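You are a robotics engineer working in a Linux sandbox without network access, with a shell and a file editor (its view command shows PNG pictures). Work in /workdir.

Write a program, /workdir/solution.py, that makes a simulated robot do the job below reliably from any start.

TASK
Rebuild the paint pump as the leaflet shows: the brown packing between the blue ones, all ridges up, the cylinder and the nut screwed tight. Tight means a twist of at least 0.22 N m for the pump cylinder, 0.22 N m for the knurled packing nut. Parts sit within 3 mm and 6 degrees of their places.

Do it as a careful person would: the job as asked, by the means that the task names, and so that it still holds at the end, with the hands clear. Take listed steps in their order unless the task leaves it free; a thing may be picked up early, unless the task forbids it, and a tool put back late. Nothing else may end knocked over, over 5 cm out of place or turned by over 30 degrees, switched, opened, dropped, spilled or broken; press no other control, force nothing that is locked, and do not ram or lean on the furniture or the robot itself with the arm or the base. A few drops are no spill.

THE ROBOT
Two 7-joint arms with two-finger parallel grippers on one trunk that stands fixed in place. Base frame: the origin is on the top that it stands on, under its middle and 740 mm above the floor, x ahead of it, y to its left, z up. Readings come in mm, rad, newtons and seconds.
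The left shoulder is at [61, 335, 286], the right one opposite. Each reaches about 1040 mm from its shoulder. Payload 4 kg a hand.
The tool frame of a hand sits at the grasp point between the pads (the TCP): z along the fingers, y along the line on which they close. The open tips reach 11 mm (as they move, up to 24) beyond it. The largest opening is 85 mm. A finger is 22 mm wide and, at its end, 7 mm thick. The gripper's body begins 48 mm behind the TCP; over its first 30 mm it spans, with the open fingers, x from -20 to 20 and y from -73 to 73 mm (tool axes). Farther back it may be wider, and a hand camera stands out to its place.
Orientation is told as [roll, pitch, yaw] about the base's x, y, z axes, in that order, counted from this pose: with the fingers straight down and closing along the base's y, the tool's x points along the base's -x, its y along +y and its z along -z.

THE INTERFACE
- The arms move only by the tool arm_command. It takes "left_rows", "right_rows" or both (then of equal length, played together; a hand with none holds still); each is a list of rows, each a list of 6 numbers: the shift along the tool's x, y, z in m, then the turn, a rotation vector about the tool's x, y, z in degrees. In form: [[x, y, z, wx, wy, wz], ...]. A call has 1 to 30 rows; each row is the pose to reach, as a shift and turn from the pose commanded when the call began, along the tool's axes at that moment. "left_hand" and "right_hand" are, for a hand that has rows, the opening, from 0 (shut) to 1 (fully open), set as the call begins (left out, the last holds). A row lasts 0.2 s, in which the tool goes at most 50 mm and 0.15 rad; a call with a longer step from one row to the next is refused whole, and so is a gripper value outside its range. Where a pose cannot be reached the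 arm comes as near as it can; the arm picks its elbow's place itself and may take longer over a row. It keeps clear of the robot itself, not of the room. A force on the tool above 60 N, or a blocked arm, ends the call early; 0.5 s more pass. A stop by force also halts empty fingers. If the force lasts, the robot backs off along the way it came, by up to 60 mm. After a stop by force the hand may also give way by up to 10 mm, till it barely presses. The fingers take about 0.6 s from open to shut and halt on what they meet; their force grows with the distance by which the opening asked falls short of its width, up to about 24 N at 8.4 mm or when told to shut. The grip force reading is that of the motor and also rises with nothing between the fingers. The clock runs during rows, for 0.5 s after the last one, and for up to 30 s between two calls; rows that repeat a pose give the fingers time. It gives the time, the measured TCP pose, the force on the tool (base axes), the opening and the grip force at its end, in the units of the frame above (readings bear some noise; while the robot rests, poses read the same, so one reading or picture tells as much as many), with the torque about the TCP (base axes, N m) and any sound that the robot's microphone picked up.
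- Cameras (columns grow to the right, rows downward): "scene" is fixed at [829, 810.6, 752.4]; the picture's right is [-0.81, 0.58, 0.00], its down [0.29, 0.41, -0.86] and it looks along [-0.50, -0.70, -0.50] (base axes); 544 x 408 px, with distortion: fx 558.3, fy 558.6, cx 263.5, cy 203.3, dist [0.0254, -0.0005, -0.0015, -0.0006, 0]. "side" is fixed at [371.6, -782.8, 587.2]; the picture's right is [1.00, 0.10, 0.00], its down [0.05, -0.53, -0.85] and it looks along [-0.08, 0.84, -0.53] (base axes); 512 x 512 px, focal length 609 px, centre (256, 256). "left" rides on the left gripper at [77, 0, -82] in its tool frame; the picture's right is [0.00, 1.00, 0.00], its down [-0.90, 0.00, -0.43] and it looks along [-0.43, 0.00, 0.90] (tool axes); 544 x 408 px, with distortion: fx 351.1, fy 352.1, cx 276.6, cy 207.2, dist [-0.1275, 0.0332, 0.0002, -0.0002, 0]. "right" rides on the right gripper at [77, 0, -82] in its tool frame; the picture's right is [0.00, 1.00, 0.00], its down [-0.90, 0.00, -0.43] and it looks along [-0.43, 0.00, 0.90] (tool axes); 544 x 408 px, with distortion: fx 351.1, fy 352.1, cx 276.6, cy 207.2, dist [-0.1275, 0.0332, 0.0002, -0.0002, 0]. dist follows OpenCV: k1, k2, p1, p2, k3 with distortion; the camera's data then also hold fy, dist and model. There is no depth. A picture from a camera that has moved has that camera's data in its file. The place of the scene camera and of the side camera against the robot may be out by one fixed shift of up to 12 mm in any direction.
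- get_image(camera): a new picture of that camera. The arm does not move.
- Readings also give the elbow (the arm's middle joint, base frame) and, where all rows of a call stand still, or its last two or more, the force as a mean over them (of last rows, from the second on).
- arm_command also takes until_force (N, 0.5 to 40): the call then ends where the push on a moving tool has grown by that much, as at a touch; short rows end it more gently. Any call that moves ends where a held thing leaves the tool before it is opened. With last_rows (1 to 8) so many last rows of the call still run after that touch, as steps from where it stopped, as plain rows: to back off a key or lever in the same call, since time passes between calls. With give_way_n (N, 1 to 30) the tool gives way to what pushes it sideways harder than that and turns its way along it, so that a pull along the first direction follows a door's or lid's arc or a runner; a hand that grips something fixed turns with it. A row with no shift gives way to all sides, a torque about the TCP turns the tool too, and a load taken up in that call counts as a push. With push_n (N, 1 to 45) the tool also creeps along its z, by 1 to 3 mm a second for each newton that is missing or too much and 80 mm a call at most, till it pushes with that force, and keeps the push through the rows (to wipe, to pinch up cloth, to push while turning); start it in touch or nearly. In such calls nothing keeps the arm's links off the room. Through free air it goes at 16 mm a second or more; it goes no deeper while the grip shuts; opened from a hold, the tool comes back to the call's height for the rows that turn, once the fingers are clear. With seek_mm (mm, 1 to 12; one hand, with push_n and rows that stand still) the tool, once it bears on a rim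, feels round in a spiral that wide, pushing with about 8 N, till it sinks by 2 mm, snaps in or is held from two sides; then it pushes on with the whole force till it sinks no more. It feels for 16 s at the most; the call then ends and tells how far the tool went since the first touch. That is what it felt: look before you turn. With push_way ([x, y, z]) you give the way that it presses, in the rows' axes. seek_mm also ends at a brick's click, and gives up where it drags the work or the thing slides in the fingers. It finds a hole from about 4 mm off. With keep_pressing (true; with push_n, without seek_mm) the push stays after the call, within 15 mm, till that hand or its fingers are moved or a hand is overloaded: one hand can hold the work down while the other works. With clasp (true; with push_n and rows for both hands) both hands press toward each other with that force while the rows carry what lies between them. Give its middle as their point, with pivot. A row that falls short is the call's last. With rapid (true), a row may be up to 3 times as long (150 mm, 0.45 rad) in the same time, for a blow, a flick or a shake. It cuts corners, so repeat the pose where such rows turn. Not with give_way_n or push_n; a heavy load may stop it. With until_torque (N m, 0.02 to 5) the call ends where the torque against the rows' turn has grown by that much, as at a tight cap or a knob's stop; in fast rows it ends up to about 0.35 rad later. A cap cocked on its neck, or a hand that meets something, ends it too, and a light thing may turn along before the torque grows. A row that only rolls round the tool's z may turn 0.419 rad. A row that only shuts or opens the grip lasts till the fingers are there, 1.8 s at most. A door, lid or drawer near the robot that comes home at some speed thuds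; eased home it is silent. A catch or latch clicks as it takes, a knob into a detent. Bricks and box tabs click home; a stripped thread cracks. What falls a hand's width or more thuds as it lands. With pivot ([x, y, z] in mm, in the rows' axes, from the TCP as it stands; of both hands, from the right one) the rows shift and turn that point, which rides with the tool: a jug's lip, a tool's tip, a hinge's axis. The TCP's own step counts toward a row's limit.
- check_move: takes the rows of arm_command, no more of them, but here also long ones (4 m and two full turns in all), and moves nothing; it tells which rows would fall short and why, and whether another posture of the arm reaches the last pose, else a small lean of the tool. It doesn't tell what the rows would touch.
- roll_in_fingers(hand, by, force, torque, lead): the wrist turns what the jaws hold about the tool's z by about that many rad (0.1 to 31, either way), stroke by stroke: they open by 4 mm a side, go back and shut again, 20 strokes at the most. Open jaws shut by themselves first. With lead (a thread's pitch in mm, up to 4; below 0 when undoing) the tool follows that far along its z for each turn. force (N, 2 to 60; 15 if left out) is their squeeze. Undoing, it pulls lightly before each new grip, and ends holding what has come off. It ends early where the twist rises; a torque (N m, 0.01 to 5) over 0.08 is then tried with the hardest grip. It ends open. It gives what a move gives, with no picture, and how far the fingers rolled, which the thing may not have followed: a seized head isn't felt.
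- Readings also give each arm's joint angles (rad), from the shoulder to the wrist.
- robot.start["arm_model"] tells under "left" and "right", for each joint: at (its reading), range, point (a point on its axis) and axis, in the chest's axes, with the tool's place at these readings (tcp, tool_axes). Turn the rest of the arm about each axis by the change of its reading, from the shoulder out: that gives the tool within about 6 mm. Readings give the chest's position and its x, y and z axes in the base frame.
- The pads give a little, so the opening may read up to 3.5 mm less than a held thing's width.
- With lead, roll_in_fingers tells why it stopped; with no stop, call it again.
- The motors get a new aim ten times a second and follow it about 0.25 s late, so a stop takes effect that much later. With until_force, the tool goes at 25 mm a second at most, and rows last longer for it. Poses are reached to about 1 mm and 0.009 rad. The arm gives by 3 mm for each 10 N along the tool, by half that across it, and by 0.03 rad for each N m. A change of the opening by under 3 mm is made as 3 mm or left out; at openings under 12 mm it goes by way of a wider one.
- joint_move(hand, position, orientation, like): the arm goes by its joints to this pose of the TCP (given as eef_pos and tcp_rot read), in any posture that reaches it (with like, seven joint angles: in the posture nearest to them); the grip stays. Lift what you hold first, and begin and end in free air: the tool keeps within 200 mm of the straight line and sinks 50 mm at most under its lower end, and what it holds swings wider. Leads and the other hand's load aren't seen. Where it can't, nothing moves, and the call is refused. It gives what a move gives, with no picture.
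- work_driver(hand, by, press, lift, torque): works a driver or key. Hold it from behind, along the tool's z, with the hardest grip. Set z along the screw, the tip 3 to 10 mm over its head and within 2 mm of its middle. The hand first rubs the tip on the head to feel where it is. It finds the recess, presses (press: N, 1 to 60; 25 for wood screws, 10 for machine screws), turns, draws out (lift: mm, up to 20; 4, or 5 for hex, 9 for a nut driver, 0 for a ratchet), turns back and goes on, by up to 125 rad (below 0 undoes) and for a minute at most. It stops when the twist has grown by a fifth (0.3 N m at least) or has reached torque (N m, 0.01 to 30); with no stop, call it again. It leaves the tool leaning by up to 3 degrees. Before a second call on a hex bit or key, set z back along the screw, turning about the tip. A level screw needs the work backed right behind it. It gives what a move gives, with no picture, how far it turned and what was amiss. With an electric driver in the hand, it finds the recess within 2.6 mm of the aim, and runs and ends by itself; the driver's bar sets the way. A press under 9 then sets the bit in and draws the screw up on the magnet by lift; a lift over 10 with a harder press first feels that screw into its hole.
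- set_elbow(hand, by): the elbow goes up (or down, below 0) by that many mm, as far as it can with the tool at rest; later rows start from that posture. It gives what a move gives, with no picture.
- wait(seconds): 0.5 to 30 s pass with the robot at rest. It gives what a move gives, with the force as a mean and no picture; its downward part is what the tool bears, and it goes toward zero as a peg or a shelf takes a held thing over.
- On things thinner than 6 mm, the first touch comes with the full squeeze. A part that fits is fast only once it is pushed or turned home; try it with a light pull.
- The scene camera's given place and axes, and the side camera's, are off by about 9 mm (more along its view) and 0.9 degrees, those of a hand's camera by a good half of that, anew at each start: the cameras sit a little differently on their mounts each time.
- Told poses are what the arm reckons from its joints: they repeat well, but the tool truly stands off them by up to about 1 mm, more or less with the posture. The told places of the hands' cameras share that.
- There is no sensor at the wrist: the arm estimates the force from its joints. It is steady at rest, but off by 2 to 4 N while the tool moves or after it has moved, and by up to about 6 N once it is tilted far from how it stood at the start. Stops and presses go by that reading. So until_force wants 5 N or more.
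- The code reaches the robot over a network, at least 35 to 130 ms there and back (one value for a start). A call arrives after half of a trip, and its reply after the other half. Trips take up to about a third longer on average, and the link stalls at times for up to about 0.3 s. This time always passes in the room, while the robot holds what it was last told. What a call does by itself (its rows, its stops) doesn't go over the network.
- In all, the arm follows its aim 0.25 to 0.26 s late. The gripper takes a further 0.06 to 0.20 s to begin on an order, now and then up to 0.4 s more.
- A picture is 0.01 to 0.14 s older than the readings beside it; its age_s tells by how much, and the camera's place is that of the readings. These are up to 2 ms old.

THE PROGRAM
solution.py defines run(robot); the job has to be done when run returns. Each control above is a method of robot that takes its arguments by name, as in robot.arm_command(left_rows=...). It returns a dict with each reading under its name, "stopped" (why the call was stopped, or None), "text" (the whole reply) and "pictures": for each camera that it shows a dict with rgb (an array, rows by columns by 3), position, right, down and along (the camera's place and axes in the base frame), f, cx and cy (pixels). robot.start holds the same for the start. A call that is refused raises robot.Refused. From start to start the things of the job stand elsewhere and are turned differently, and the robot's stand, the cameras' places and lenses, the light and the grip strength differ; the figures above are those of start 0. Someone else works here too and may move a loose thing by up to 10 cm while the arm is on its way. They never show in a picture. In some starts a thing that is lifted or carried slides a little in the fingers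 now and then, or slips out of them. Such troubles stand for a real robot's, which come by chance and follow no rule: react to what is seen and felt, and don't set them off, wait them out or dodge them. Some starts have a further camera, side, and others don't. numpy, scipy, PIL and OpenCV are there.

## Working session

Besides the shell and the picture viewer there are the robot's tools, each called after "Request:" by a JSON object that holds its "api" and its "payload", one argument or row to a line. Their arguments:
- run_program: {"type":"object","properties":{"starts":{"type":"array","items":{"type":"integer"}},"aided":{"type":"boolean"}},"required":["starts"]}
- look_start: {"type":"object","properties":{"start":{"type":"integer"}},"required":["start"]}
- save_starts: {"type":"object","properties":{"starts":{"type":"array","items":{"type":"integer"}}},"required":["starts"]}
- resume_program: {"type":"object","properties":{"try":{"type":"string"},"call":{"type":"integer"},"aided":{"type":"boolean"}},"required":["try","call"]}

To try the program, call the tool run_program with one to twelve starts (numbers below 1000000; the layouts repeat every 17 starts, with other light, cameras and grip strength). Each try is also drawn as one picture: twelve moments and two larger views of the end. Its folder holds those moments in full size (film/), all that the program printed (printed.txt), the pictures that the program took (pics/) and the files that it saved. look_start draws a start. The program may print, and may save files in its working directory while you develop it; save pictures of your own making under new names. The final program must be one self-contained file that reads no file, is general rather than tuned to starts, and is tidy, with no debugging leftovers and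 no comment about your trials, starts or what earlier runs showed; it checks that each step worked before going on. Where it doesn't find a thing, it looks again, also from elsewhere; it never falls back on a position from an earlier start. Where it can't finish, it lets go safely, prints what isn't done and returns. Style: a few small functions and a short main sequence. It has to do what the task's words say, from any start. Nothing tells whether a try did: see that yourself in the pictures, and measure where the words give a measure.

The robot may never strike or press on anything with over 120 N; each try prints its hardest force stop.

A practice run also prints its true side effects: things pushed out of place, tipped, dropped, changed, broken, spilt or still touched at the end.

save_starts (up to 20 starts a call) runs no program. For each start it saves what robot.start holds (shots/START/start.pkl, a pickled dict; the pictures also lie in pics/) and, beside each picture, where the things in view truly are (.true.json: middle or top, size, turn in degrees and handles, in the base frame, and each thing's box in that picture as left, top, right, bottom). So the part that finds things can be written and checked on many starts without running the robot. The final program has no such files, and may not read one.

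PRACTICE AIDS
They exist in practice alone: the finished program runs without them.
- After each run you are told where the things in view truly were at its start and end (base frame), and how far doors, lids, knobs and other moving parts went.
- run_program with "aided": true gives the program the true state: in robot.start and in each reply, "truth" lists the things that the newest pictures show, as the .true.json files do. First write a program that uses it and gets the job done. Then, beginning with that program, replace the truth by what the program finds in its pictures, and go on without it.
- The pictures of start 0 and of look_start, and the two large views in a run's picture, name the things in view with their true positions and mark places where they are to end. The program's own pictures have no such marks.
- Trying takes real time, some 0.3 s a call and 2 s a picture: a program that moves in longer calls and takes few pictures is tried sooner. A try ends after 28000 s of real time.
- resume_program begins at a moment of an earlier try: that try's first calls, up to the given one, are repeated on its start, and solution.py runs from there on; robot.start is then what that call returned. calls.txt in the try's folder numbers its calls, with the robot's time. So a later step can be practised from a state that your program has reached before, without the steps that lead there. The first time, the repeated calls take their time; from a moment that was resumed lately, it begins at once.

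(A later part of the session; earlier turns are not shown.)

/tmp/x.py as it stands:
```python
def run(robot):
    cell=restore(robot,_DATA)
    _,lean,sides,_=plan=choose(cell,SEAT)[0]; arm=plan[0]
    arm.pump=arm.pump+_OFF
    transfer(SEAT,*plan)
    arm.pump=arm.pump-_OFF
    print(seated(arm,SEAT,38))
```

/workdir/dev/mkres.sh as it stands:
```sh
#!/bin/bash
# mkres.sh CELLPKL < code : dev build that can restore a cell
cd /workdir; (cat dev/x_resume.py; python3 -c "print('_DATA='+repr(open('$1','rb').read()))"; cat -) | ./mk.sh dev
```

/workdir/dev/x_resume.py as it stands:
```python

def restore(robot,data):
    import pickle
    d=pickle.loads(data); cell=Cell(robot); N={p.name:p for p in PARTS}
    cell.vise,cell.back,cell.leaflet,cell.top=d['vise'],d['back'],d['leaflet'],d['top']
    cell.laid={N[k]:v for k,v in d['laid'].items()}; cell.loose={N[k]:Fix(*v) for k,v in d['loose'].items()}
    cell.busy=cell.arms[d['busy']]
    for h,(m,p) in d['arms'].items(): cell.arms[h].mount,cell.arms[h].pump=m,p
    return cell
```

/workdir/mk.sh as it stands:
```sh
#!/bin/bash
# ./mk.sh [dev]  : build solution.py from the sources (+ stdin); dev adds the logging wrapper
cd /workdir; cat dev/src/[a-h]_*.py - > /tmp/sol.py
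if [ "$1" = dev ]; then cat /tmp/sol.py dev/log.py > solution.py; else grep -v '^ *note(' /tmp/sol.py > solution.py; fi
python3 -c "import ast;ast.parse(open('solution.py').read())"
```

```bash
cd /workdir && grep -v REFUSED runs/035_start37/log.txt | sed -E 's/ q \[[^]]*\]//' | cut -c1-150;  (cat /tmp/x.py; echo '_OFF=np.array([-1.2,1.8,0])') | dev/mkres.sh runs/032_start37/cell_00_32.pkl
```

```text
   1     5   93.4 arm_c l [301.8, -306.7, 124.3] [-0.0, -0.15, -2.36] w 40.9 0.0 F [-2.3, -0.3, 0.1]
   2     8   95.5 joint l [142.7, -232.3, 154.2] [0.0, -0.12, -2.88] w 40.9 0.0 F [0.4, -0.5, 1.6]
   3 picture 1 left
   # spot valve seat [ 133.68 -235.09   19.  ] [-1.6 -0.5 -0. ] 0.8 0.74
   4    12   97.1 arm_c l [131.6, -235.7, 69.0] [0.0, -0.12, -2.88] w 40.9 0.1 F [-1.5, 0.0, 1.0]
   5 picture 2 left
   # spot valve seat [ 133.76 -234.86   19.  ] [ 0.1  0.2 -0. ] 0.82 0.72
   6    17   99.3 arm_c l [131.4, -235.3, 43.4] [0.0, -0.12, -2.88] w 40.9 0.0 F [-1.0, -1.1, 0.7]
   7    20  101.0 arm_c l [131.4, -235.4, 43.5] [0.0, -0.12, -2.88] w 27.7 34.3 F [-0.9, -1.2, 1.0]
   8    24  102.5 arm_c l [131.8, -235.4, 69.7] [0.0, -0.12, -2.88] w 27.7 33.4 F [-0.2, 0.7, -0.7]
   9    26  104.0 arm_c l [141.4, -233.0, 154.0] [0.0, -0.12, -2.88] w 27.7 34.1 F [-0.3, -0.9, -1.6]
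  10 picture 3 left
   # inhand valve seat [ 5.27  0.   23.94] [0.03 0.49 0.23] [-0. -1.] 0.84
  11    32  106.7 joint l [293.2, -317.2, 108.0] [-0.0, -0.12, -2.62] w 27.7 33.4 F [-1.5, 0.5, 1.7]
  12    35  107.7 arm_c l [293.0, -317.2, 108.5] [-0.0, -0.12, -2.62] w 27.7 33.7 F [-1.5, 0.5, 1.8]
  13 picture 4 left
   # inhand valve seat [ 5.27  0.   23.94] [0.04 0.43 0.31] [ 1.  -0.6] 0.7
  14    40  109.9 arm_c l [292.9, -316.2, 81.2] [-0.0, -0.12, -2.62] w 27.7 34.0 F [-1.6, 0.0, 1.6]
  15    43  111.3 arm_c l [293.0, -316.4, 78.6] [0.0, -0.12, -2.62] w 27.7 33.5 F [-1.5, 0.4, 3.5]
   # lowered valve seat [ 0.08  0.25 54.19] [0. 0. 0.]
  16    45  112.7 arm_c l [293.1, -316.4, 76.5] [0.0, -0.12, -2.62] w 36.4 0.1 F [-1.3, -0.4, 0.3]
  17    47  114.6 arm_c l [302.0, -311.2, 160.5] [-0.0, -0.12, -2.62] w 36.4 0.0 F [-1.8, 0.0, -0.3]
  18    49  115.9 joint l [308.8, -306.9, 131.6] [-0.0, -0.15, -2.62] w 36.4 0.1 F [-0.9, 0.6, 1.7]
  19 picture 5 left
   # inspect valve seat [ 0.06 -0.31  0.  ] 0.92 0.79
```

Request:
{"api": "resume_program", "payload": {
  "try": "032_start37",
  "call": 32,
  "aided": true
}}

```text
start 37: the program ran to its end; ended at 119 s after 22 calls; force stops 0; side effects: none; picture: runs/036_start37/film.png
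truly, at the start (base frame, mm): valve seat middle [135.0, -234.0, 22.0], turned -39.0 degrees; valve ball middle [80.0, -190.0, 26.0], turned -39.0 degrees; ball guide middle [26.0, -146.0, 21.0], turned -39.0 degrees; black seal middle [158.0, -166.0, 21.0], turned -39.0 degrees; piston rod middle [89.0, -108.0, 70.0], turned -39.0 degrees; green gland middle [412.0, -603.0, 22.0], turned -38.0 degrees; blue packing middle [352.0, -468.0, 21.0], turned -38.0 degrees; brown packing middle [361.0, -563.0, 21.0], turned -38.0 degrees; blue packing middle [404.0, -508.0, 21.0], turned -38.0 degrees; brass gland middle [455.0, -548.0, 23.0], turned -38.0 degrees; pump cylinder middle [313.0, -151.0, 52.0], turned -28.0 degrees; knurled packing nut middle [518.0, -347.0, 13.0], turned -62.0 degrees; packing board middle [382.0, -536.0, 11.0], turned -38.0 degrees; leaflet middle [427.0, -31.0, 133.0], turned -50.0 degrees
truly, at the end (base frame, mm): valve seat middle [293.0, -315.0, 41.0], turned -14.0 degrees; valve ball middle [80.0, -190.0, 26.0], turned -39.0 degrees; ball guide middle [26.0, -146.0, 21.0], turned -39.0 degrees; black seal middle [158.0, -166.0, 21.0], turned -39.0 degrees; piston rod middle [89.0, -108.0, 70.0], turned -39.0 degrees; green gland middle [412.0, -603.0, 22.0], turned -38.0 degrees; blue packing middle [352.0, -468.0, 21.0], turned -38.0 degrees; brown packing middle [361.0, -563.0, 21.0], turned -38.0 degrees; blue packing middle [404.0, -508.0, 21.0], turned -38.0 degrees; brass gland middle [455.0, -548.0, 23.0], turned -38.0 degrees; pump cylinder middle [313.0, -151.0, 52.0], turned -28.0 degrees; knurled packing nut middle [518.0, -347.0, 13.0], turned -62.0 degrees; packing board middle [382.0, -536.0, 11.0], turned -38.0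 degrees; valve parts board middle [102.0, -163.0, 15.0], turned -39.0 degrees; leaflet middle [427.0, -31.0, 133.0], turned -50.0 degrees
True
```

```bash
cd /workdir && ./mk.sh dev </dev/null && cp -r dev/src dev/old/src_037
```

```text
(no output)
```

Request:
{"api": "run_program", "payload": {
  "starts": [42,43,44,45,46,47,48,49,50,52,54,58]
}}

```text
start 42: the program ran to its end; ended at 1202 s after 319 calls; force stops 0; side effects: none; picture: runs/037_start42/film.png
truly, at the start (base frame, mm): valve seat middle [244.0, -208.0, 22.0], turned 93.0 degrees; valve ball middle [248.0, -278.0, 26.0], turned 93.0 degrees; ball guide middle [252.0, -348.0, 21.0], turned 93.0 degrees; black seal middle [178.0, -237.0, 21.0], turned 93.0 degrees; piston rod middle [181.0, -327.0, 70.0], turned 93.0 degrees; green gland middle [254.0, 257.0, 22.0], turned 93.0 degrees; blue packing middle [192.0, 124.0, 21.0], turned 93.0 degrees; brown packing middle [258.0, 193.0, 21.0], turned 93.0 degrees; blue packing middle [188.0, 189.0, 21.0], turned 93.0 degrees; brass gland middle [184.0, 254.0, 23.0], turned 93.0 degrees; pump cylinder middle [-8.0, -189.0, 52.0], turned 100.0 degrees; knurled packing nut middle [89.0, 56.0, 13.0], turned 72.0 degrees; packing board middle [223.0, 191.0, 11.0], turned 93.0 degrees; valve parts board middle [213.0, -280.0, 15.0], turned 93.0 degrees
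truly, at the end (base frame, mm): valve seat middle [115.0, -71.0, 41.0], turned 74.0 degrees; valve ball middle [115.0, -71.0, 49.0], turned 79.0 degrees; ball guide middle [115.0, -70.0, 56.0], turned 49.0 degrees; black seal middle [115.0, -70.0, 40.0], turned 79.0 degrees; piston rod middle [181.0, -327.0, 70.0], turned 93.0 degrees; green gland middle [254.0, 257.0, 22.0], turned 93.0 degrees; blue packing middle [192.0, 124.0, 21.0], turned 93.0 degrees; brown packing middle [258.0, 193.0, 21.0], turned 93.0 degrees; blue packing middle [188.0, 189.0, 21.0], turned 93.0 degrees; brass gland middle [184.0, 254.0, 23.0], turned 93.0 degrees; pump cylinder middle [-29.0, -67.0, 21.0], turned -151.0 degrees; knurled packing nut middle [89.0, 56.0, 13.0], turned 72.0 degrees
Looking again: the part slipped out of the left hand.
Looking again: the part slipped out of the left hand.
Looking again: no hand can take the pump cylinder where it seems to lie.
Stopped: the pump cylinder is not to be found. Not done: pump cylinder, piston rod, green gland, lower blue packing, brown packing, upper blue packing, brass gland, packing nut.

start 43: the program ran to its end; ended at 659 s after 314 calls; force stops 0; side effects: none; picture: runs/037_start43/film.png
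truly, at the start (base frame, mm): valve seat middle [191.0, -196.0, 22.0], turned -44.0 degrees; valve ball middle [141.0, -148.0, 26.0], turned -44.0 degrees; ball guide middle [90.0, -100.0, 21.0], turned -44.0 degrees; black seal middle [220.0, -130.0, 21.0], turned -44.0 degrees; piston rod middle [156.0, -66.0, 70.0], turned -44.0 degrees; green gland middle [410.0, -654.0, 22.0], turned -32.0 degrees; blue packing middle [338.0, -525.0, 21.0], turned -32.0 degrees; brown packing middle [355.0, -619.0, 21.0], turned -32.0 degrees; blue packing middle [393.0, -560.0, 21.0], turned -32.0 degrees; brass gland middle [447.0, -595.0, 23.0], turned -32.0 degrees; pump cylinder middle [357.0, -169.0, 52.0], turned -38.0 degrees; knurled packing nut middle [452.0, -429.0, 13.0], turned -18.0 degrees; packing board middle [374.0, -589.0, 11.0], turned -32.0 degrees; leaflet middle [549.0, -120.0, 133.0], turned -41.0 degrees
truly, at the end (base frame, mm): valve seat middle [294.0, -314.0, 41.0], turned -62.0 degrees; valve ball middle [294.0, -314.0, 49.0], turned -42.0 degrees; ball guide middle [294.0, -315.0, 56.0], turned -43.0 degrees; black seal middle [293.0, -314.0, 40.0], turned -50.0 degrees; piston rod middle [293.0, -315.0, 133.0], turned -104.0 degrees; green gland middle [293.0, -314.0, 127.0], turned 17.0 degrees; blue packing middle [293.0, -315.0, 132.0], turned 21.0 degrees; brown packing middle [294.0, -314.0, 136.0], turned 20.0 degrees; blue packing middle [294.0, -315.0, 140.0], turned 12.0 degrees; brass gland middle [294.0, -315.0, 146.0], turned 10.0 degrees; pump cylinder middle [294.0, -315.0, 94.0], turned -82.0 degrees; knurled packing nut middle [294.0, -315.0, 150.0], turned -30.0 degrees; packing board middle [374.0, -589.0, 11.0], turned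 -32.0 degrees; valve parts board middle [165.0, -123.0, 15.0], turned -43.0 degrees
The pump is rebuilt.

start 44: the program ran to its end; ended at 710 s after 332 calls; force stops 0; side effects: none; picture: runs/037_start44/film.png
truly, at the start (base frame, mm): valve seat middle [236.0, -225.0, 22.0], turned 100.0 degrees; valve ball middle [248.0, -294.0, 26.0], turned 100.0 degrees; ball guide middle [261.0, -363.0, 21.0], turned 100.0 degrees; black seal middle [173.0, -262.0, 21.0], turned 100.0 degrees; piston rod middle [187.0, -351.0, 70.0], turned 100.0 degrees; green gland middle [233.0, 189.0, 22.0], turned 91.0 degrees; blue packing middle [166.0, 57.0, 21.0], turned 91.0 degrees; brown packing middle [234.0, 124.0, 21.0], turned 91.0 degrees; blue packing middle [164.0, 122.0, 21.0], turned 91.0 degrees; brass gland middle [163.0, 187.0, 23.0], turned 91.0 degrees; pump cylinder middle [-10.0, -188.0, 52.0], turned 115.0 degrees; knurled packing nut middle [84.0, 42.0, 13.0], turned 94.0 degrees; valve parts board middle [214.0, -300.0, 15.0], turned 100.0 degrees
truly, at the end (base frame, mm): valve seat middle [115.0, -70.0, 41.0], turned 156.0 degrees; valve ball middle [115.0, -70.0, 49.0], turned 94.0 degrees; ball guide middle [115.0, -70.0, 56.0], turned 130.0 degrees; black seal middle [115.0, -70.0, 40.0], turned 86.0 degrees; piston rod middle [115.0, -70.0, 133.0], turned 70.0 degrees; green gland middle [115.0, -70.0, 127.0], turned 39.0 degrees; blue packing middle [115.0, -70.0, 132.0], turned 68.0 degrees; brown packing middle [115.0, -70.0, 136.0], turned 61.0 degrees; blue packing middle [115.0, -70.0, 140.0], turned 83.0 degrees; brass gland middle [115.0, -70.0, 146.0], turned 92.0 degrees; pump cylinder middle [115.0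, -70.0, 94.0], turned 118.0 degrees; knurled packing nut middle [115.0, -70.0, 150.0], turned 56.0 degrees
The pump is rebuilt.

start 45: the program ran to its end; ended at 687 s after 325 calls; force stops 0; side effects: none; picture: runs/037_start45/film.png
truly, at the start (base frame, mm): valve seat middle [114.0, -237.0, 22.0], turned -64.0 degrees; valve ball middle [84.0, -174.0, 26.0], turned -64.0 degrees; ball guide middle [54.0, -111.0, 21.0], turned -64.0 degrees; black seal middle [165.0, -186.0, 21.0], turned -64.0 degrees; piston rod middle [128.0, -104.0, 70.0], turned -64.0 degrees; green gland middle [374.0, -614.0, 22.0], turned -58.0 degrees; blue packing middle [364.0, -467.0, 21.0], turned -58.0 degrees; brown packing middle [339.0, -559.0, 21.0], turned -58.0 degrees; blue packing middle [399.0, -522.0, 21.0], turned -58.0 degrees; brass gland middle [433.0, -577.0, 23.0], turned -58.0 degrees; pump cylinder middle [292.0, -121.0, 52.0], turned -58.0 degrees; knurled packing nut middle [466.0, -418.0, 13.0], turned -34.0 degrees; packing board middle [369.0, -541.0, 11.0], turned -58.0 degrees
truly, at the end (base frame, mm): valve seat middle [293.0, -315.0, 41.0], turned -60.0 degrees; valve ball middle [293.0, -315.0, 49.0], turned -65.0 degrees; ball guide middle [294.0, -314.0, 56.0], turned -5.0 degrees; black seal middle [293.0, -315.0, 40.0], turned -64.0 degrees; piston rod middle [294.0, -314.0, 133.0], turned -124.0 degrees; green gland middle [294.0, -314.0, 127.0], turned -3.0 degrees; blue packing middle [294.0, -314.0, 132.0], turned -11.0 degrees; brown packing middle [294.0, -314.0, 136.0], turned 0.0 degrees; blue packing middle [294.0, -314.0, 140.0], turned -30.0 degrees; brass gland middle [294.0, -315.0, 146.0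], turned -13.0 degrees; pump cylinder middle [294.0, -315.0, 94.0], turned -117.0 degrees; knurled packing nut middle [294.0, -315.0, 150.0], turned -37.0 degrees; leaflet middle [491.0, -99.0, 133.0], turned -42.0 degrees
The pump is rebuilt.

start 46: the program ran to its end; ended at 772 s after 356 calls; force stops 0; side effects: none; picture: runs/037_start46/film.png
truly, at the start (base frame, mm): valve seat middle [232.0, -202.0, 22.0], turned 92.0 degrees; valve ball middle [235.0, -272.0, 26.0], turned 92.0 degrees; ball guide middle [237.0, -342.0, 21.0], turned 92.0 degrees; black seal middle [165.0, -229.0, 21.0], turned 92.0 degrees; piston rod middle [166.0, -319.0, 70.0], turned 92.0 degrees; green gland middle [235.0, 213.0, 22.0], turned 117.0 degrees; blue packing middle [231.0, 66.0, 21.0], turned 117.0 degrees; brown packing middle [264.0, 155.0, 21.0], turned 117.0 degrees; blue packing middle [202.0, 124.0, 21.0], turned 117.0 degrees; brass gland middle [172.0, 182.0, 23.0], turned 117.0 degrees; pump cylinder middle [-2.0, -120.0, 52.0], turned 97.0 degrees; knurled packing nut middle [62.0, 95.0, 13.0], turned 116.0 degrees; packing board middle [233.0, 139.0, 11.0], turned 117.0 degrees; valve parts board middle [200.0, -273.0, 15.0], turned 92.0 degrees
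truly, at the end (base frame, mm): valve seat middle [115.0, -20.0, 41.0], turned -137.0 degrees; valve ball middle [115.0, -20.0, 49.0], turned 151.0 degrees; ball guide middle [115.0, -20.0, 56.0], turned 62.0 degrees; black seal middle [116.0, -20.0, 40.0], turned 122.0 degrees; piston rod middle [115.0, -20.0, 133.0], turned 62.0 degrees; green gland middle [115.0, -20.0, 127.0], turned 145.0 degrees; blue packing middle [115.0, -21.0, 132.0], turned 151.0 degrees; brown packing middle [115.0, -20.0, 136.0], turned 146.0 degrees; blue packing middle [115.0, -20.0, 140.0], turned 146.0 degrees; brass gland middle [115.0, -20.0, 146.0], turned 119.0 degrees; pump cylinder middle [115.0, -20.0, 94.0], turned 113.0 degrees; knurled packing nut middle [115.0, -20.0, 150.0], turned 53.0 degrees
Looking again: the packing nut is not where it was.
The pump is rebuilt.

start 47: the program ran to its end; ended at 688 s after 327 calls; force stops 0; side effects: none; picture: runs/037_start47/film.png
truly, at the start (base frame, mm): valve seat middle [202.0, -68.0, 22.0], turned 126.0 degrees; valve ball middle [243.0, -125.0, 26.0], turned 126.0 degrees; ball guide middle [283.0, -182.0, 21.0], turned 126.0 degrees; black seal middle [161.0, -128.0, 21.0], turned 126.0 degrees; piston rod middle [212.0, -202.0, 70.0], turned 126.0 degrees; green gland middle [265.0, 350.0, 22.0], turned 98.0 degrees; blue packing middle [214.0, 211.0, 21.0], turned 98.0 degrees; brown packing middle [274.0, 286.0, 21.0], turned 98.0 degrees; blue packing middle [205.0, 276.0, 21.0], turned 98.0 degrees; brass gland middle [196.0, 340.0, 23.0], turned 98.0 degrees; pump cylinder middle [-26.0, -148.0, 52.0], turned 120.0 degrees; knurled packing nut middle [58.0, 213.0, 13.0], turned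 82.0 degrees; valve parts board middle [214.0, -145.0, 15.0], turned 126.0 degrees; packing board middle [240.0, 281.0, 11.0], turned 98.0 degrees
truly, at the end (base frame, mm): valve seat middle [115.0, 30.0, 41.0], turned -150.0 degrees; valve ball middle [115.0, 30.0, 49.0], turned 156.0 degrees; ball guide middle [115.0, 30.0, 56.0], turned 170.0 degrees; black seal middle [115.0, 30.0, 40.0], turned -129.0 degrees; piston rod middle [115.0, 29.0, 133.0], turned 125.0 degrees; green gland middle [116.0, 30.0, 127.0], turned 33.0 degrees; blue packing middle [115.0, 29.0, 132.0], turned 99.0 degrees; brown packing middle [115.0, 30.0, 136.0], turned 104.0 degrees; pump cylinder middle [115.0, 30.0, 94.0], turned 152.0 degrees; knurled packing nut middle [115.0, 30.0, 150.0], turned -11.0 degrees
The pump is rebuilt.

start 48: the program ran to its end; ended at 705 s after 322 calls; force stops 0; side effects: none; picture: runs/037_start48/film.png
truly, at the start (base frame, mm): valve seat middle [262.0, -147.0, 22.0], turned 99.0 degrees; valve ball middle [273.0, -216.0, 26.0], turned 99.0 degrees; ball guide middle [284.0, -286.0, 21.0], turned 99.0 degrees; black seal middle [199.0, -183.0, 21.0], turned 99.0 degrees; piston rod middle [211.0, -272.0, 70.0], turned 99.0 degrees; green gland middle [248.0, 279.0, 22.0], turned 109.0 degrees; blue packing middle [223.0, 134.0, 21.0], turned 109.0 degrees; brown packing middle [269.0, 218.0, 21.0], turned 109.0 degrees; blue packing middle [202.0, 195.0, 21.0], turned 109.0 degrees; brass gland middle [181.0, 257.0, 23.0], turned 109.0 degrees; pump cylinder middle [48.0, -162.0, 52.0], turned 107.0 degrees; knurled packing nut middle [-30.0, 120.0, 13.0], turned 69.0 degrees; packing board middle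 [235.0, 207.0, 11.0], turned 109.0 degrees; valve parts board middle [238.0, -222.0, 15.0], turned 99.0 degrees
truly, at the end (base frame, mm): valve seat middle [115.0, 30.0, 41.0], turned 64.0 degrees; valve ball middle [115.0, 30.0, 49.0], turned 114.0 degrees; ball guide middle [115.0, 30.0, 56.0], turned 84.0 degrees; black seal middle [115.0, 29.0, 40.0], turned -125.0 degrees; piston rod middle [115.0, 30.0, 133.0], turned 98.0 degrees; green gland middle [115.0, 29.0, 127.0], turned 124.0 degrees; blue packing middle [115.0, 30.0, 132.0], turned 125.0 degrees; brown packing middle [114.0, 30.0, 136.0], turned 125.0 degrees; blue packing middle [115.0, 30.0, 140.0], turned 110.0 degrees; brass gland middle [115.0, 30.0, 146.0], turned 110.0 degrees; pump cylinder middle [115.0, 30.0, 94.0], turned 94.0 degrees; knurled packing nut middle [115.0, 30.0, 150.0], turned -1.0 degrees; valve parts board middle [238.0, -222.0, 15.0], turned 99.0 degrees
The pump is rebuilt.

start 49: the program ran to its end; ended at 753 s after 335 calls; force stops 0; side effects: none; picture: runs/037_start49/film.png
truly, at the start (base frame, mm): valve seat middle [247.0, -242.0, 22.0], turned 91.0 degrees; valve ball middle [249.0, -312.0, 26.0], turned 91.0 degrees; ball guide middle [251.0, -382.0, 21.0], turned 91.0 degrees; black seal middle [180.0, -269.0, 21.0], turned 91.0 degrees; piston rod middle [180.0, -359.0, 70.0], turned 91.0 degrees; green gland middle [297.0, 175.0, 22.0], turned 89.0 degrees; blue packing middle [224.0, 46.0, 21.0], turned 89.0 degrees; brown packing middle [296.0, 110.0, 21.0], turned 89.0 degrees; blue packing middle [226.0, 111.0, 21.0], turned 89.0 degrees; brass gland middle [227.0, 176.0, 23.0], turned 89.0 degrees; pump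 cylinder middle [17.0, -172.0, 52.0], turned 78.0 degrees; knurled packing nut middle [88.0, 114.0, 13.0], turned 71.0 degrees; packing board middle [261.0, 111.0, 11.0], turned 89.0 degrees; valve parts board middle [214.0, -313.0, 15.0], turned 91.0 degrees
truly, at the end (base frame, mm): valve seat middle [115.0, -71.0, 41.0], turned 149.0 degrees; valve ball middle [115.0, -71.0, 49.0], turned 75.0 degrees; ball guide middle [115.0, -70.0, 56.0], turned 136.0 degrees; black seal middle [115.0, -70.0, 40.0], turned 91.0 degrees; piston rod middle [115.0, -70.0, 133.0], turned 46.0 degrees; green gland middle [116.0, -70.0, 127.0], turned 29.0 degrees; blue packing middle [115.0, -70.0, 132.0], turned 74.0 degrees; brown packing middle [115.0, -70.0, 136.0], turned 44.0 degrees; blue packing middle [115.0, -70.0, 140.0], turned 59.0 degrees; brass gland middle [115.0, -70.0, 146.0], turned 44.0 degrees; pump cylinder middle [115.0, -70.0, 94.0], turned 79.0 degrees; knurled packing nut middle [115.0, -70.0, 150.0], turned 40.0 degrees
The pump is rebuilt.

start 50: the program ran to its end; ended at 346 s after 55 calls; force stops 0; side effects: none; picture: runs/037_start50/film.png
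truly, at the start (base frame, mm): valve seat middle [231.0, -258.0, 22.0], turned 107.0 degrees; valve ball middle [251.0, -325.0, 26.0], turned 107.0 degrees; ball guide middle [270.0, -392.0, 21.0], turned 107.0 degrees; black seal middle [173.0, -301.0, 21.0], turned 107.0 degrees; piston rod middle [196.0, -388.0, 70.0], turned 107.0 degrees; green gland middle [207.0, 228.0, 22.0], turned 102.0 degrees; blue packing middle [165.0, 87.0, 21.0], turned 102.0 degrees; brown packing middle [220.0, 165.0, 21.0], turned 102.0 degrees; blue packing middle [152.0, 150.0, 21.0], turned 102.0 degrees; brass gland middle [139.0, 214.0, 23.0], turned 102.0 degrees; pump cylinder middle [-23.0, -207.0, 52.0], turned 88.0 degrees; knurled packing nut middle [-2.0, 122.0, 13.0], turned 91.0 degrees; valve parts board middle [217.0, -335.0, 15.0], turned 107.0 degrees
truly, at the end (base frame, mm): valve seat middle [231.0, -258.0, 22.0], turned 107.0 degrees; valve ball middle [251.0, -325.0, 26.0], turned 107.0 degrees; ball guide middle [270.0, -392.0, 21.0], turned 107.0 degrees; black seal middle [173.0, -301.0, 21.0], turned 107.0 degrees; piston rod middle [196.0, -388.0, 70.0], turned 107.0 degrees; green gland middle [207.0, 228.0, 22.0], turned 102.0 degrees; blue packing middle [165.0, 87.0, 21.0], turned 102.0 degrees; brown packing middle [220.0, 165.0, 21.0], turned 102.0 degrees; blue packing middle [152.0, 150.0, 21.0], turned 102.0 degrees; brass gland middle [139.0, 214.0, 23.0], turned 102.0 degrees; pump cylinder middle [-23.0, -207.0, 52.0], turned 88.0 degrees; knurled packing nut middle [-2.0, 122.0, 13.0], turned 91.0 degrees; leaflet middle [-187.0, -150.0, 133.0], turned 95.0 degrees; valve parts board middle [217.0, -335.0, 15.0], turned 107.0 degrees
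Stopped: not all things of the job are to be seen. Not done: valve seat, valve ball, ball guide, black seal, pump cylinder, piston rod, green gland, lower blue packing, brown packing, upper blue packing, brass gland, packing nut.

start 52: the program ran to its end; ended at 853 s after 417 calls; force stops 0; side effects: none; picture: runs/037_start52/film.png
truly, at the start (base frame, mm): valve seat middle [263.0, -135.0, 22.0], turned 97.0 degrees; valve ball middle [272.0, -205.0, 26.0], turned 97.0 degrees; ball guide middle [280.0, -274.0, 21.0], turned 97.0 degrees; black seal middle [199.0, -168.0, 21.0], turned 97.0 degrees; piston rod middle [208.0, -258.0, 70.0], turned 97.0 degrees; green gland middle [256.0, 266.0, 22.0], turned 95.0 degrees; blue packing middle [197.0, 131.0, 21.0], turned 95.0 degrees; brown packing middle [262.0, 201.0, 21.0], turned 95.0 degrees; blue packing middle [192.0, 195.0, 21.0], turned 95.0 degrees; brass gland middle [186.0, 260.0, 23.0], turned 95.0 degrees; pump cylinder middle [36.0, -210.0, 52.0], turned 58.0 degrees; knurled packing nut middle [8.0, 90.0, 13.0], turned 88.0 degrees; packing board middle [227.0, 198.0, 11.0], turned 95.0 degrees; valve parts board middle [237.0, -209.0, 15.0], turned 97.0 degrees
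truly, at the end (base frame, mm): valve seat middle [115.0, -19.0, 41.0], turned 39.0 degrees; valve ball middle [115.0, -19.0, 49.0], turned 97.0 degrees; ball guide middle [116.0, -20.0, 56.0], turned 63.0 degrees; black seal middle [115.0, -20.0, 40.0], turned -45.0 degrees; piston rod middle [115.0, -20.0, 133.0], turned 93.0 degrees; green gland middle [115.0, -20.0, 127.0], turned 107.0 degrees; blue packing middle [115.0, -20.0, 132.0], turned 94.0 degrees; brown packing middle [115.0, -21.0, 136.0], turned 110.0 degrees; blue packing middle [115.0, -20.0, 140.0], turned 96.0 degrees; brass gland middle [116.0, -20.0, 146.0], turned 96.0 degrees; pump cylinder middle [115.0, -20.0, 94.0], turned -105.0 degrees; knurled packing nut middle [115.0, -20.0, 150.0], turned 32.0 degrees
Trying another way: the black seal does not go in.
The pump is rebuilt.

start 54: the program ran to its end; ended at 756 s after 332 calls; force stops 0; side effects: none; picture: runs/037_start54/film.png
truly, at the start (base frame, mm): valve seat middle [135.0, -234.0, 22.0], turned -39.0 degrees; valve ball middle [80.0, -190.0, 26.0], turned -39.0 degrees; ball guide middle [26.0, -146.0, 21.0], turned -39.0 degrees; black seal middle [158.0, -166.0, 21.0], turned -39.0 degrees; piston rod middle [89.0, -108.0, 70.0], turned -39.0 degrees; green gland middle [412.0, -603.0, 22.0], turned -38.0 degrees; blue packing middle [352.0, -468.0, 21.0], turned -38.0 degrees; brown packing middle [361.0, -563.0, 21.0], turned -38.0 degrees; blue packing middle [404.0, -508.0, 21.0], turned -38.0 degrees; brass gland middle [455.0, -548.0, 23.0], turned -38.0 degrees; pump cylinder middle [313.0, -151.0, 52.0], turned -28.0 degrees; knurled packing nut middle [518.0, -347.0, 13.0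], turned -62.0 degrees; packing board middle [382.0, -536.0, 11.0], turned -38.0 degrees; leaflet middle [427.0, -31.0, 133.0], turned -50.0 degrees
truly, at the end (base frame, mm): valve seat middle [294.0, -315.0, 41.0], turned -46.0 degrees; valve ball middle [294.0, -315.0, 49.0], turned -6.0 degrees; ball guide middle [294.0, -315.0, 56.0], turned -143.0 degrees; black seal middle [293.0, -314.0, 40.0], turned -39.0 degrees; piston rod middle [293.0, -315.0, 133.0], turned -101.0 degrees; green gland middle [294.0, -314.0, 127.0], turned 14.0 degrees; blue packing middle [293.0, -315.0, 132.0], turned -23.0 degrees; brown packing middle [293.0, -315.0, 136.0], turned -23.0 degrees; blue packing middle [294.0, -314.0, 140.0], turned -43.0 degrees; brass gland middle [293.0, -315.0, 146.0], turned -45.0 degrees; pump cylinder middle [293.0, -315.0, 94.0], turned -71.0 degrees; knurled packing nut middle [293.0, -315.0, 150.0], turned -87.0 degrees
The pump is rebuilt.

start 58: the program ran to its end; ended at 58 s after 20 calls; force stops 0; side effects: none; picture: runs/037_start58/film.png
truly, at the start (base frame, mm): valve seat middle [122.0, -222.0, 22.0], turned -49.0 degrees; valve ball middle [76.0, -169.0, 26.0], turned -49.0 degrees; ball guide middle [30.0, -116.0, 21.0], turned -49.0 degrees; black seal middle [156.0, -158.0, 21.0], turned -49.0 degrees; piston rod middle [99.0, -89.0, 70.0], turned -49.0 degrees; green gland middle [337.0, -599.0, 22.0], turned -59.0 degrees; blue packing middle [331.0, -452.0, 21.0], turned -59.0 degrees; brown packing middle [304.0, -543.0, 21.0], turned -59.0 degrees; blue packing middle [364.0, -507.0, 21.0], turned -59.0 degrees; brass gland middle [397.0, -563.0, 23.0], turned -59.0 degrees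; pump cylinder middle [336.0, -177.0, 52.0], turned -7.0 degrees; knurled packing nut middle [414.0, -402.0, 13.0], turned -44.0 degrees; packing board middle [334.0, -525.0, 11.0], turned -59.0 degrees
truly, at the end (base frame, mm): valve seat middle [122.0, -222.0, 22.0], turned -49.0 degrees; valve ball middle [76.0, -169.0, 26.0], turned -49.0 degrees; ball guide middle [30.0, -116.0, 21.0], turned -49.0 degrees; black seal middle [156.0, -158.0, 21.0], turned -49.0 degrees; piston rod middle [99.0, -89.0, 70.0], turned -49.0 degrees; green gland middle [337.0, -599.0, 22.0], turned -59.0 degrees; blue packing middle [331.0, -452.0, 21.0], turned -59.0 degrees; brown packing middle [304.0, -543.0, 21.0], turned -59.0 degrees; blue packing middle [364.0, -507.0, 21.0], turned -59.0 degrees; brass gland middle [397.0, -563.0, 23.0], turned -59.0 degrees; pump cylinder middle [336.0, -177.0, 52.0], turned -7.0 degrees; knurled packing nut middle [414.0, -402.0, 13.0], turned -44.0 degrees
Stopped: the left camera can't make out the housing. Not done: valve seat, valve ball, ball guide, black seal, pump cylinder, piston rod, green gland, lower blue packing, brown packing, upper blue packing, brass gland, packing nut.
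```

```bash
cd /workdir; grep -v REFUSED runs/037_start58/log.txt | sed -E 's/ q \[[^]]*\]//' | cut -c1-200; echo; grep -v REFUSED runs/037_start50/log.txt | sed -E 's/ q \[[^]]*\]//; s/np.float64//g; s/array//g' | cut -c1-170
```

```text
   1     5    3.5 joint r [272.5, -420.1, 306.2] [-0.0, -0.0, 1.31] w 85.3 0.1 F [-0.2, -0.7, -0.9]
   2 picture 1 right
   # vise [ 300.47 -315.75    0.  ] [ 295.96 -315.67    0.26] 0.78730708360672
   3    13    7.5 joint r [203.5, -217.8, 279.0] [0.0, 0.0, 2.35] w 85.3 0.1 F [0.1, 0.4, -0.9]
   4 picture 2 right
   5    19   10.2 joint r [446.8, -448.4, 292.7] [0.0, 0.44, 1.83] w 85.3 0.1 F [0.3, 0.1, -0.3]
   6 picture 3 right
   # leaflet 0.3819989 [ 537.71 -243.11    0.  ] 53.16732472209317 44.0
   7    33   16.9 joint r [375.8, -316.0, 224.1] [0.0, -0.15, 3.14] w 85.3 0.1 F [0.0, -0.8, -0.1]
   8 picture 4 right
   # cal [ 294.88 -312.34    2.49] 0.87 [ 0.   -0.49  2.53] [0.15 0.17 0.09] [ 294.71 -313.17    0.  ] 0.308
   9    40   20.6 joint r [357.7, -242.3, 207.3] [0.0, -0.15, 2.24] w 85.3 0.1 F [-0.8, -0.3, -0.1]
  10 picture 5 right
   # cal [ 295.15 -313.6    -0.03] 0.86 [ 0.74 -0.1   2.88] [0.21 0.15 0.08] [ 294.6 -313.8    0. ] 0.424
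  11    45   22.8 joint r [250.8, -343.6, 131.0] [-0.0, -0.15, 2.24] w 85.3 0.0 F [-0.6, -0.6, -0.2]
  12 picture 6 right
   # cal [ 293.66 -314.37   -0.42] 0.8 [-0.94  0.24  2.18] [0.19 0.5  0.2 ] [ 294.09 -313.94    0.  ] 0.44
  13    53   28.6 joint r [341.9, -402.8, 202.8] [0.0, 0.0, -2.24] w 85.3 0.0 F [0.3, -1.7, -1.6]
  14 picture 7 right
   # cal [ 293.51 -314.4     1.27] 0.85 [-0.68 -1.37  1.85] [-0.14  0.66  0.12] [ 293.81 -314.88    0.  ] 0.412
  15    59   31.7 joint r [242.7, -280.6, 128.7] [-0.0, -0.15, -2.24] w 85.3 0.0 F [-0.3, -0.5, 0.4]
  16 picture 8 right
   # cal [ 293.91 -313.44    0.71] 0.9 [ 0.04 -0.42  1.79] [0.04 0.44 0.19] [ 293.64 -314.57    0.  ] 0.429
  17    63   34.0 joint r [294.3, -314.7, 125.6] [-0.0, 0.0, 3.14] w 85.3 0.1 F [-0.8, 0.7, -0.3]
  18 picture 9 right
   # cal [ 294.28 -314.63    1.48] 0.87 [-0.08 -0.4   1.88] [0.05 0.47 0.2 ] [ 293.64 -314.59    0.  ] 0.445
   # calibrated right [-0.05 -0.37  1.79] [0.05 0.46 0.2 ] [ 293.65 -314.57    0.  ] 0.44021235554649135
   # leaflet 0.3939694 [ 527.07 -243.07    0.  ] 52.021409131831525 44.0
   # parts [np.float64(0.81), np.float64(0.78), np.float64(0.76), np.float64(0.87)] {'lve seat': array([ 121., -222.,   19.]), 'lve ball': array([  75., -169.,   18.]), 'll guide': array([  30., -116.
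  19   110   56.5 joint r [24.3, -803.8, 313.2] [-0.04, -0.04, 1.34] w 85.3 0.0 F [1.3, -0.1, -0.5]
  20   113   57.7 joint r [-49.6, -797.4, 319.8] [-0.0, 0.0, 1.34] w 85.3 0.2 F [-0.2, 0.2, -2.9]

   1     4    3.6 joint l [107.2, -46.4, 322.5] [0.0, 0.22, 0.26] w 85.1 0.1 F [1.5, 0.0, 0.7]
   2 picture 1 left
   # vise [145.41 -36.29   0.  ] [111.99 -71.28  -2.35] 0.8403961658477783
   3    12    6.8 joint l [77.2, 156.0, 272.3] [-0.03, -0.07, 0.36] w 85.1 0.1 F [1.2, -0.1, 2.2]
   4    14    7.9 joint l [19.1, 133.9, 279.5] [-0.0, -0.0, 0.26] w 85.1 0.0 F [1.1, 0.9, -0.4]
   5 picture 2 left
   6    19   10.2 joint l [-119.0, 152.6, 278.9] [0.0, 0.0, -0.52] w 85.1 0.0 F [0.7, -1.1, 0.6]
   7 picture 3 left
   # leaflet 0.3316544 [ -91.55 -147.79    0.  ] 184.58366236104658 0.0
   8    28   15.3 joint r [339.5, -329.9, 320.1] [0.0, 0.0, 1.84] w 85.1 0.0 F [1.5, -1.7, 0.9]
   9   117   38.5 joint l [-78.7, 159.4, 266.3] [0.06, -0.02, -0.49] w 85.1 0.0 F [1.3, 0.0, 1.3]
  10   121   41.2 joint l [116.8, 183.7, 145.0] [0.34, -0.03, 0.09] w 85.1 0.0 F [0.3, 1.9, 1.9]
  11   123   42.7 joint l [120.5, -16.7, 129.5] [0.0, -0.0, 0.15] w 85.1 0.0 F [2.8, 2.0, 2.0]
  12 picture 4 left
   # cal [112.88 -69.97  -4.55] 0.88 [-0.    0.46 -5.06] [0.03 0.59 0.08] [110.85 -68.29   0.  ] 0.394
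  13   134   50.6 joint l [27.0, -120.4, 234.2] [0.02, -0.02, 1.86] w 85.1 0.0 F [1.5, 0.4, 1.1]
  14   136   51.6 joint l [18.7, -88.0, 207.6] [-0.0, -0.15, 1.95] w 85.1 0.0 F [-0.1, 0.6, 1.9]
  15 picture 5 left
   # cal [115.07 -72.09  -1.31] 0.87 [-0.69  4.22 -3.48] [0.16 0.51 0.05] [114.67 -68.72   0.  ] 0.363
  16   140   53.6 joint l [169.6, -40.7, 129.0] [-0.0, -0.15, 1.95] w 85.1 0.1 F [0.3, -0.7, 4.1]
  17 picture 6 left
   # cal [114.66 -68.16   0.35] 0.82 [-0.25  3.65 -3.3 ] [ 0.06  0.46 -0.15] [114.58 -68.47   0.  ] 0.334
  18   145   56.2 joint l [108.3, -79.4, 124.5] [-0.0, -0.15, 1.05] w 85.1 0.0 F [1.7, 2.9, 2.0]
  19 picture 7 left
   # cal [115.15 -68.46  -0.24] 0.89 [-0.01  4.76 -2.86] [ 0.42  0.4  -0.35] [114.87 -68.5    0.  ] 0.41
   # calibrated left [-0.    4.56 -3.02] [ 0.35  0.4  -0.33] [114.83 -68.49   0.  ] 0.3323541776318899
   # leaflet 0.35631672 [ -85.14 -168.96    0.  ] 185.72957795130824 0.0
   # parts [(0.36), (0.73), (0.38), (0.86)] {'lve seat': ([ 228., -256.,   19.]), 'lve ball': ([ 247., -323.,   18.]), 'll guide': ([ 265., -391.,    9.]), 'ack seal': ([
  20   189   76.9 joint l [114.6, 66.2, 279.4] [-0.0, 0.0, 1.57] w 85.1 0.2 F [2.4, -0.4, 1.7]
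  21 picture 8 left
   # parts [(0.36), (0.75), (0.38), (0.86)] {'lve seat': ([ 228., -256.,   19.]), 'lve ball': ([ 247., -323.,   18.]), 'll guide': ([ 265., -391.,    9.]), 'ack seal': ([
  22   242  104.6 joint l [182.3, -230.5, 279.1] [-0.0, -0.0, -2.36] w 85.1 0.0 F [0.2, 0.9, 1.9]
  23 picture 9 left
   # parts [(0.73), (0.75), (0.32), (0.86)] {'lve seat': ([ 230., -255.,   19.]), 'lve ball': ([ 250., -322.,   18.]), 'll guide': ([ 270., -390.,    9.]), 'ack seal': ([
  24   295  132.7 joint r [-49.3, -797.6, 319.9] [-0.0, 0.0, 0.04] w 85.1 0.0 F [0.8, -1.2, 2.0]
  25   300  136.5 joint l [61.8, 107.8, 278.4] [0.0, 0.0, 3.14] w 85.1 0.1 F [0.2, 0.4, 0.5]
  26 picture 10 left
  27   316  145.3 joint l [322.3, 554.2, 260.6] [-0.28, -0.02, -1.09] w 85.1 0.1 F [-0.8, -1.0, 2.7]
  28   321  148.9 joint l [-49.3, 797.4, 320.4] [0.0, 0.0, -0.04] w 85.1 0.0 F [2.2, -1.3, 3.1]
  29   332  155.1 joint r [477.8, -351.6, 457.5] [-0.32, 0.24, 1.66] w 85.1 0.1 F [-1.4, 0.3, 1.1]
  30   339  159.4 joint r [58.6, 131.7, 278.5] [0.0, 0.0, -2.88] w 85.1 0.1 F [0.3, -1.5, 1.5]
  31 picture 11 right
   # parts [(0.73), (0.79), (0.32), (0.88)] {'lve seat': ([ 230., -255.,   19.]), 'lve ball': ([ 250., -322.,   18.]), 'll guide': ([ 270., -390.,    9.]), 'ack seal': ([
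  32   430  195.0 joint r [487.0, -409.1, 365.1] [-0.1, -0.14, 1.52] w 85.1 0.0 F [-0.5, -0.9, 0.9]
  33   438  199.4 joint r [-48.9, -797.8, 320.0] [0.0, -0.0, 0.04] w 85.1 0.2 F [-0.7, -1.2, 0.2]
  34   450  206.5 joint l [561.5, 385.1, 235.7] [-0.3, 0.08, -2.2] w 85.1 0.1 F [0.8, 1.2, 2.4]
  35   456  210.2 joint l [295.4, -244.8, 293.5] [0.0, 0.22, 3.14] w 85.1 0.2 F [2.4, 0.1, -0.2]
  36 picture 12 left
  37   468  217.6 joint l [521.0, 483.8, 263.4] [-0.11, -0.27, -1.26] w 85.1 0.0 F [0.7, -1.5, 1.6]
  38   474  221.4 joint l [-48.8, 797.0, 319.9] [0.0, -0.0, -0.04] w 85.1 0.0 F [0.1, 0.1, 2.3]
  39   482  226.2 joint r [262.5, -339.6, 278.8] [-0.0, 0.0, 1.57] w 85.1 0.1 F [-2.0, -2.6, 0.1]
  40 picture 13 right
   # parts [(0.87), (0.79), (0.32), (0.88)] {'lve seat': ([ 230., -255.,   19.]), 'lve ball': ([ 250., -322.,   18.]), 'll guide': ([ 270., -390.,    9.]), 'ack seal': ([
  41   573  260.4 joint r [-49.4, -797.6, 320.1] [0.0, -0.0, 0.04] w 85.1 0.1 F [-0.8, -0.7, 0.7]
  42   584  267.5 joint l [390.9, 339.9, 233.8] [-0.13, 0.07, -1.99] w 85.1 0.0 F [1.4, -0.4, 0.8]
  43   587  269.2 joint l [329.8, 174.0, 278.9] [0.0, 0.0, -2.36] w 85.1 0.1 F [1.7, 1.6, 0.3]
  44 picture 14 left
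  45   601  276.8 joint l [91.2, 725.8, 303.4] [-0.13, -0.08, -0.6] w 85.1 0.0 F [0.4, 0.2, 1.0]
  46   604  279.0 joint l [-48.0, 797.0, 320.2] [-0.0, 0.0, -0.04] w 85.1 0.0 F [1.8, -0.5, 1.8]
  47   616  286.1 joint r [524.0, -376.1, 313.1] [0.04, 0.08, 1.81] w 85.1 0.0 F [-1.7, -2.0, 1.2]
  48   621  289.2 joint r [355.2, 83.1, 278.5] [0.0, 0.0, 2.88] w 85.1 0.1 F [0.4, -2.6, 2.4]
  49 picture 15 right
   # parts [(0.87), (0.83), (0.32), (0.88)] {'lve seat': ([ 230., -255.,   19.]), 'lve ball': ([ 250., -322.,   18.]), 'll guide': ([ 270., -390.,    9.]), 'ack seal': ([
  50   726  324.1 joint r [477.1, -602.7, 292.8] [-0.03, -0.08, 1.19] w 85.1 0.0 F [-0.2, -0.2, -0.5]
  51   733  327.8 joint r [-49.3, -797.6, 319.6] [0.0, 0.0, 0.04] w 85.1 0.1 F [1.1, -1.9, 0.8]
  52   751  338.3 joint l [544.0, 389.8, 263.0] [-0.06, -0.28, -3.12] w 85.1 0.1 F [-0.1, 0.0, 1.6]
  53   759  343.3 joint l [63.1, -161.5, 397.2] [-0.0, 0.13, 0.02] w 85.1 0.1 F [2.0, -0.7, 2.6]
  54   763  345.5 joint l [-63.9, -235.9, 293.3] [-0.0, 0.22, -0.26] w 85.1 0.0 F [1.2, -1.0, 1.9]
  55 picture 16 left
   # parts [(0.87), (0.83), (0.55), (0.88)] {'lve seat': ([ 230., -255.,   19.]), 'lve ball': ([ 250., -322.,   18.]), 'll guide': ([ 270., -390.,    9.]), 'ack seal': ([
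```

```bash
cd /workdir && python3 dev/story.py 37 42 cylinder | grep -v -E 'REFUSED|np.float64|wide.* \[\] 0' | cut -c1-220 | head -50; python3 dev/story.py 37 52 seal | grep -v -E 'REFUSED|np.float64' | cut -c1-220
```

```text
   fit pump cylinder after call 127 | 
   spot [ -7.87 -188.98 0. ] [0.7 1. 0. ] 0.84 1.0 | p39 
   spot [ -7.84 -189.15 0. ] [ 0. -0.2 0. ] 0.73 1.0 | p40 
137   542  274.9 arm_c l [-8.1, -188.9, 232.0] [-0.0, -0.0, 1.05] w 0.0 3.0 F [3.5, -0.9, 2.5] heard: thud stopped in row 4 (left hand): the held thing left the tool; the commanded pose is now the measured one
   close [ -8. -189. 52.] 0.0 3 [ 34.89 -144.38 58.02] 3.14 0.23 0.23 | p43 
   wide [ -8. -189. 10.] [([-29.0, -67.0, 21.0], 0.54)] 5 | p46 
   close [-29. -67. 21.] 0.54 2 [-29.5 -67.2 20.86] 1.62 0.47 0.47 | p48 
   found [-29.5 -67.2 22.66] [-0.67 0.74 -0.05] | 
   close [-29. -67. 23.] 0.47 2 [-29.07 -67.1 21.36] 1.63 0.47 0.37 | p50 
   wide [ 5. -106. 10.] [([-29.0, -67.0, 22.0], 0.56)] 6 | p53 
   wide [-95. 68. 10.] [([-2.0, 7.0, 43.0], 0.39)] 2 | p61 
   close [-2. 7. 43.] 0.39 2 [-29.07 -67.1 21.36] 1.63 0.47 0.37 | p63 
   fit black seal after call 85 | 
   spot [ 198.77 -168.5 19. ] [-0.9 -0.2 -0. ] 0.95 1.0 | p27 
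   spot [ 198.88 -168.84 19. ] [ 0.1 -0.3 -0. ] 0.95 1.0 | p28 
   inhand [ 7.68 0. 20.87] [-0.08 0.3 -0.31] [ 0.3 -0.3] 0.93 | p29 
   inhand [ 7.68 0. 20.87] [-4.59 2.46 7.98] [ 4.2 -0.1] 0.68 | p30 
     lowered 50.54
   inhand [ 3.09 0. 28.85] [1.06 0.02 2.28] [1. 0.2] 0.57 | p31 
     lowered 46.37 44.89 45.09 44.97 44.47 44.37 46.37 46.47 46.57 47.17 46.28 54.18 44.38 44.38 46.48
   close [246. -11. 2.] 0.0 3 [247.5 -11.49 2.5 ] 0.0 0.76 0.76 | p34 
   found [247.5 -11.49 2. ] [-0. -0. 1.] | 
   spot [248.44 -11.28 0. ] [0.9 0.2 0. ] 0.8 0.41 | p35 
   spot [248.21 -11.57 0. ] [-0.2 -0.3 0. ] 0.88 0.34 | p36 
   inhand [ 5.35 0. 22.32] [0.01 0.4 0.05] [ 0.3 -0.1] 0.91 | p37 
   inhand [ 5.35 0. 22.32] [0.01 0.42 0.12] [ 0.2 -0.1] 0.69 | p38 
     lowered 39.19
   inspect [-3.45 -0.37 -0. ] 0.74 0.62 | p39 
```

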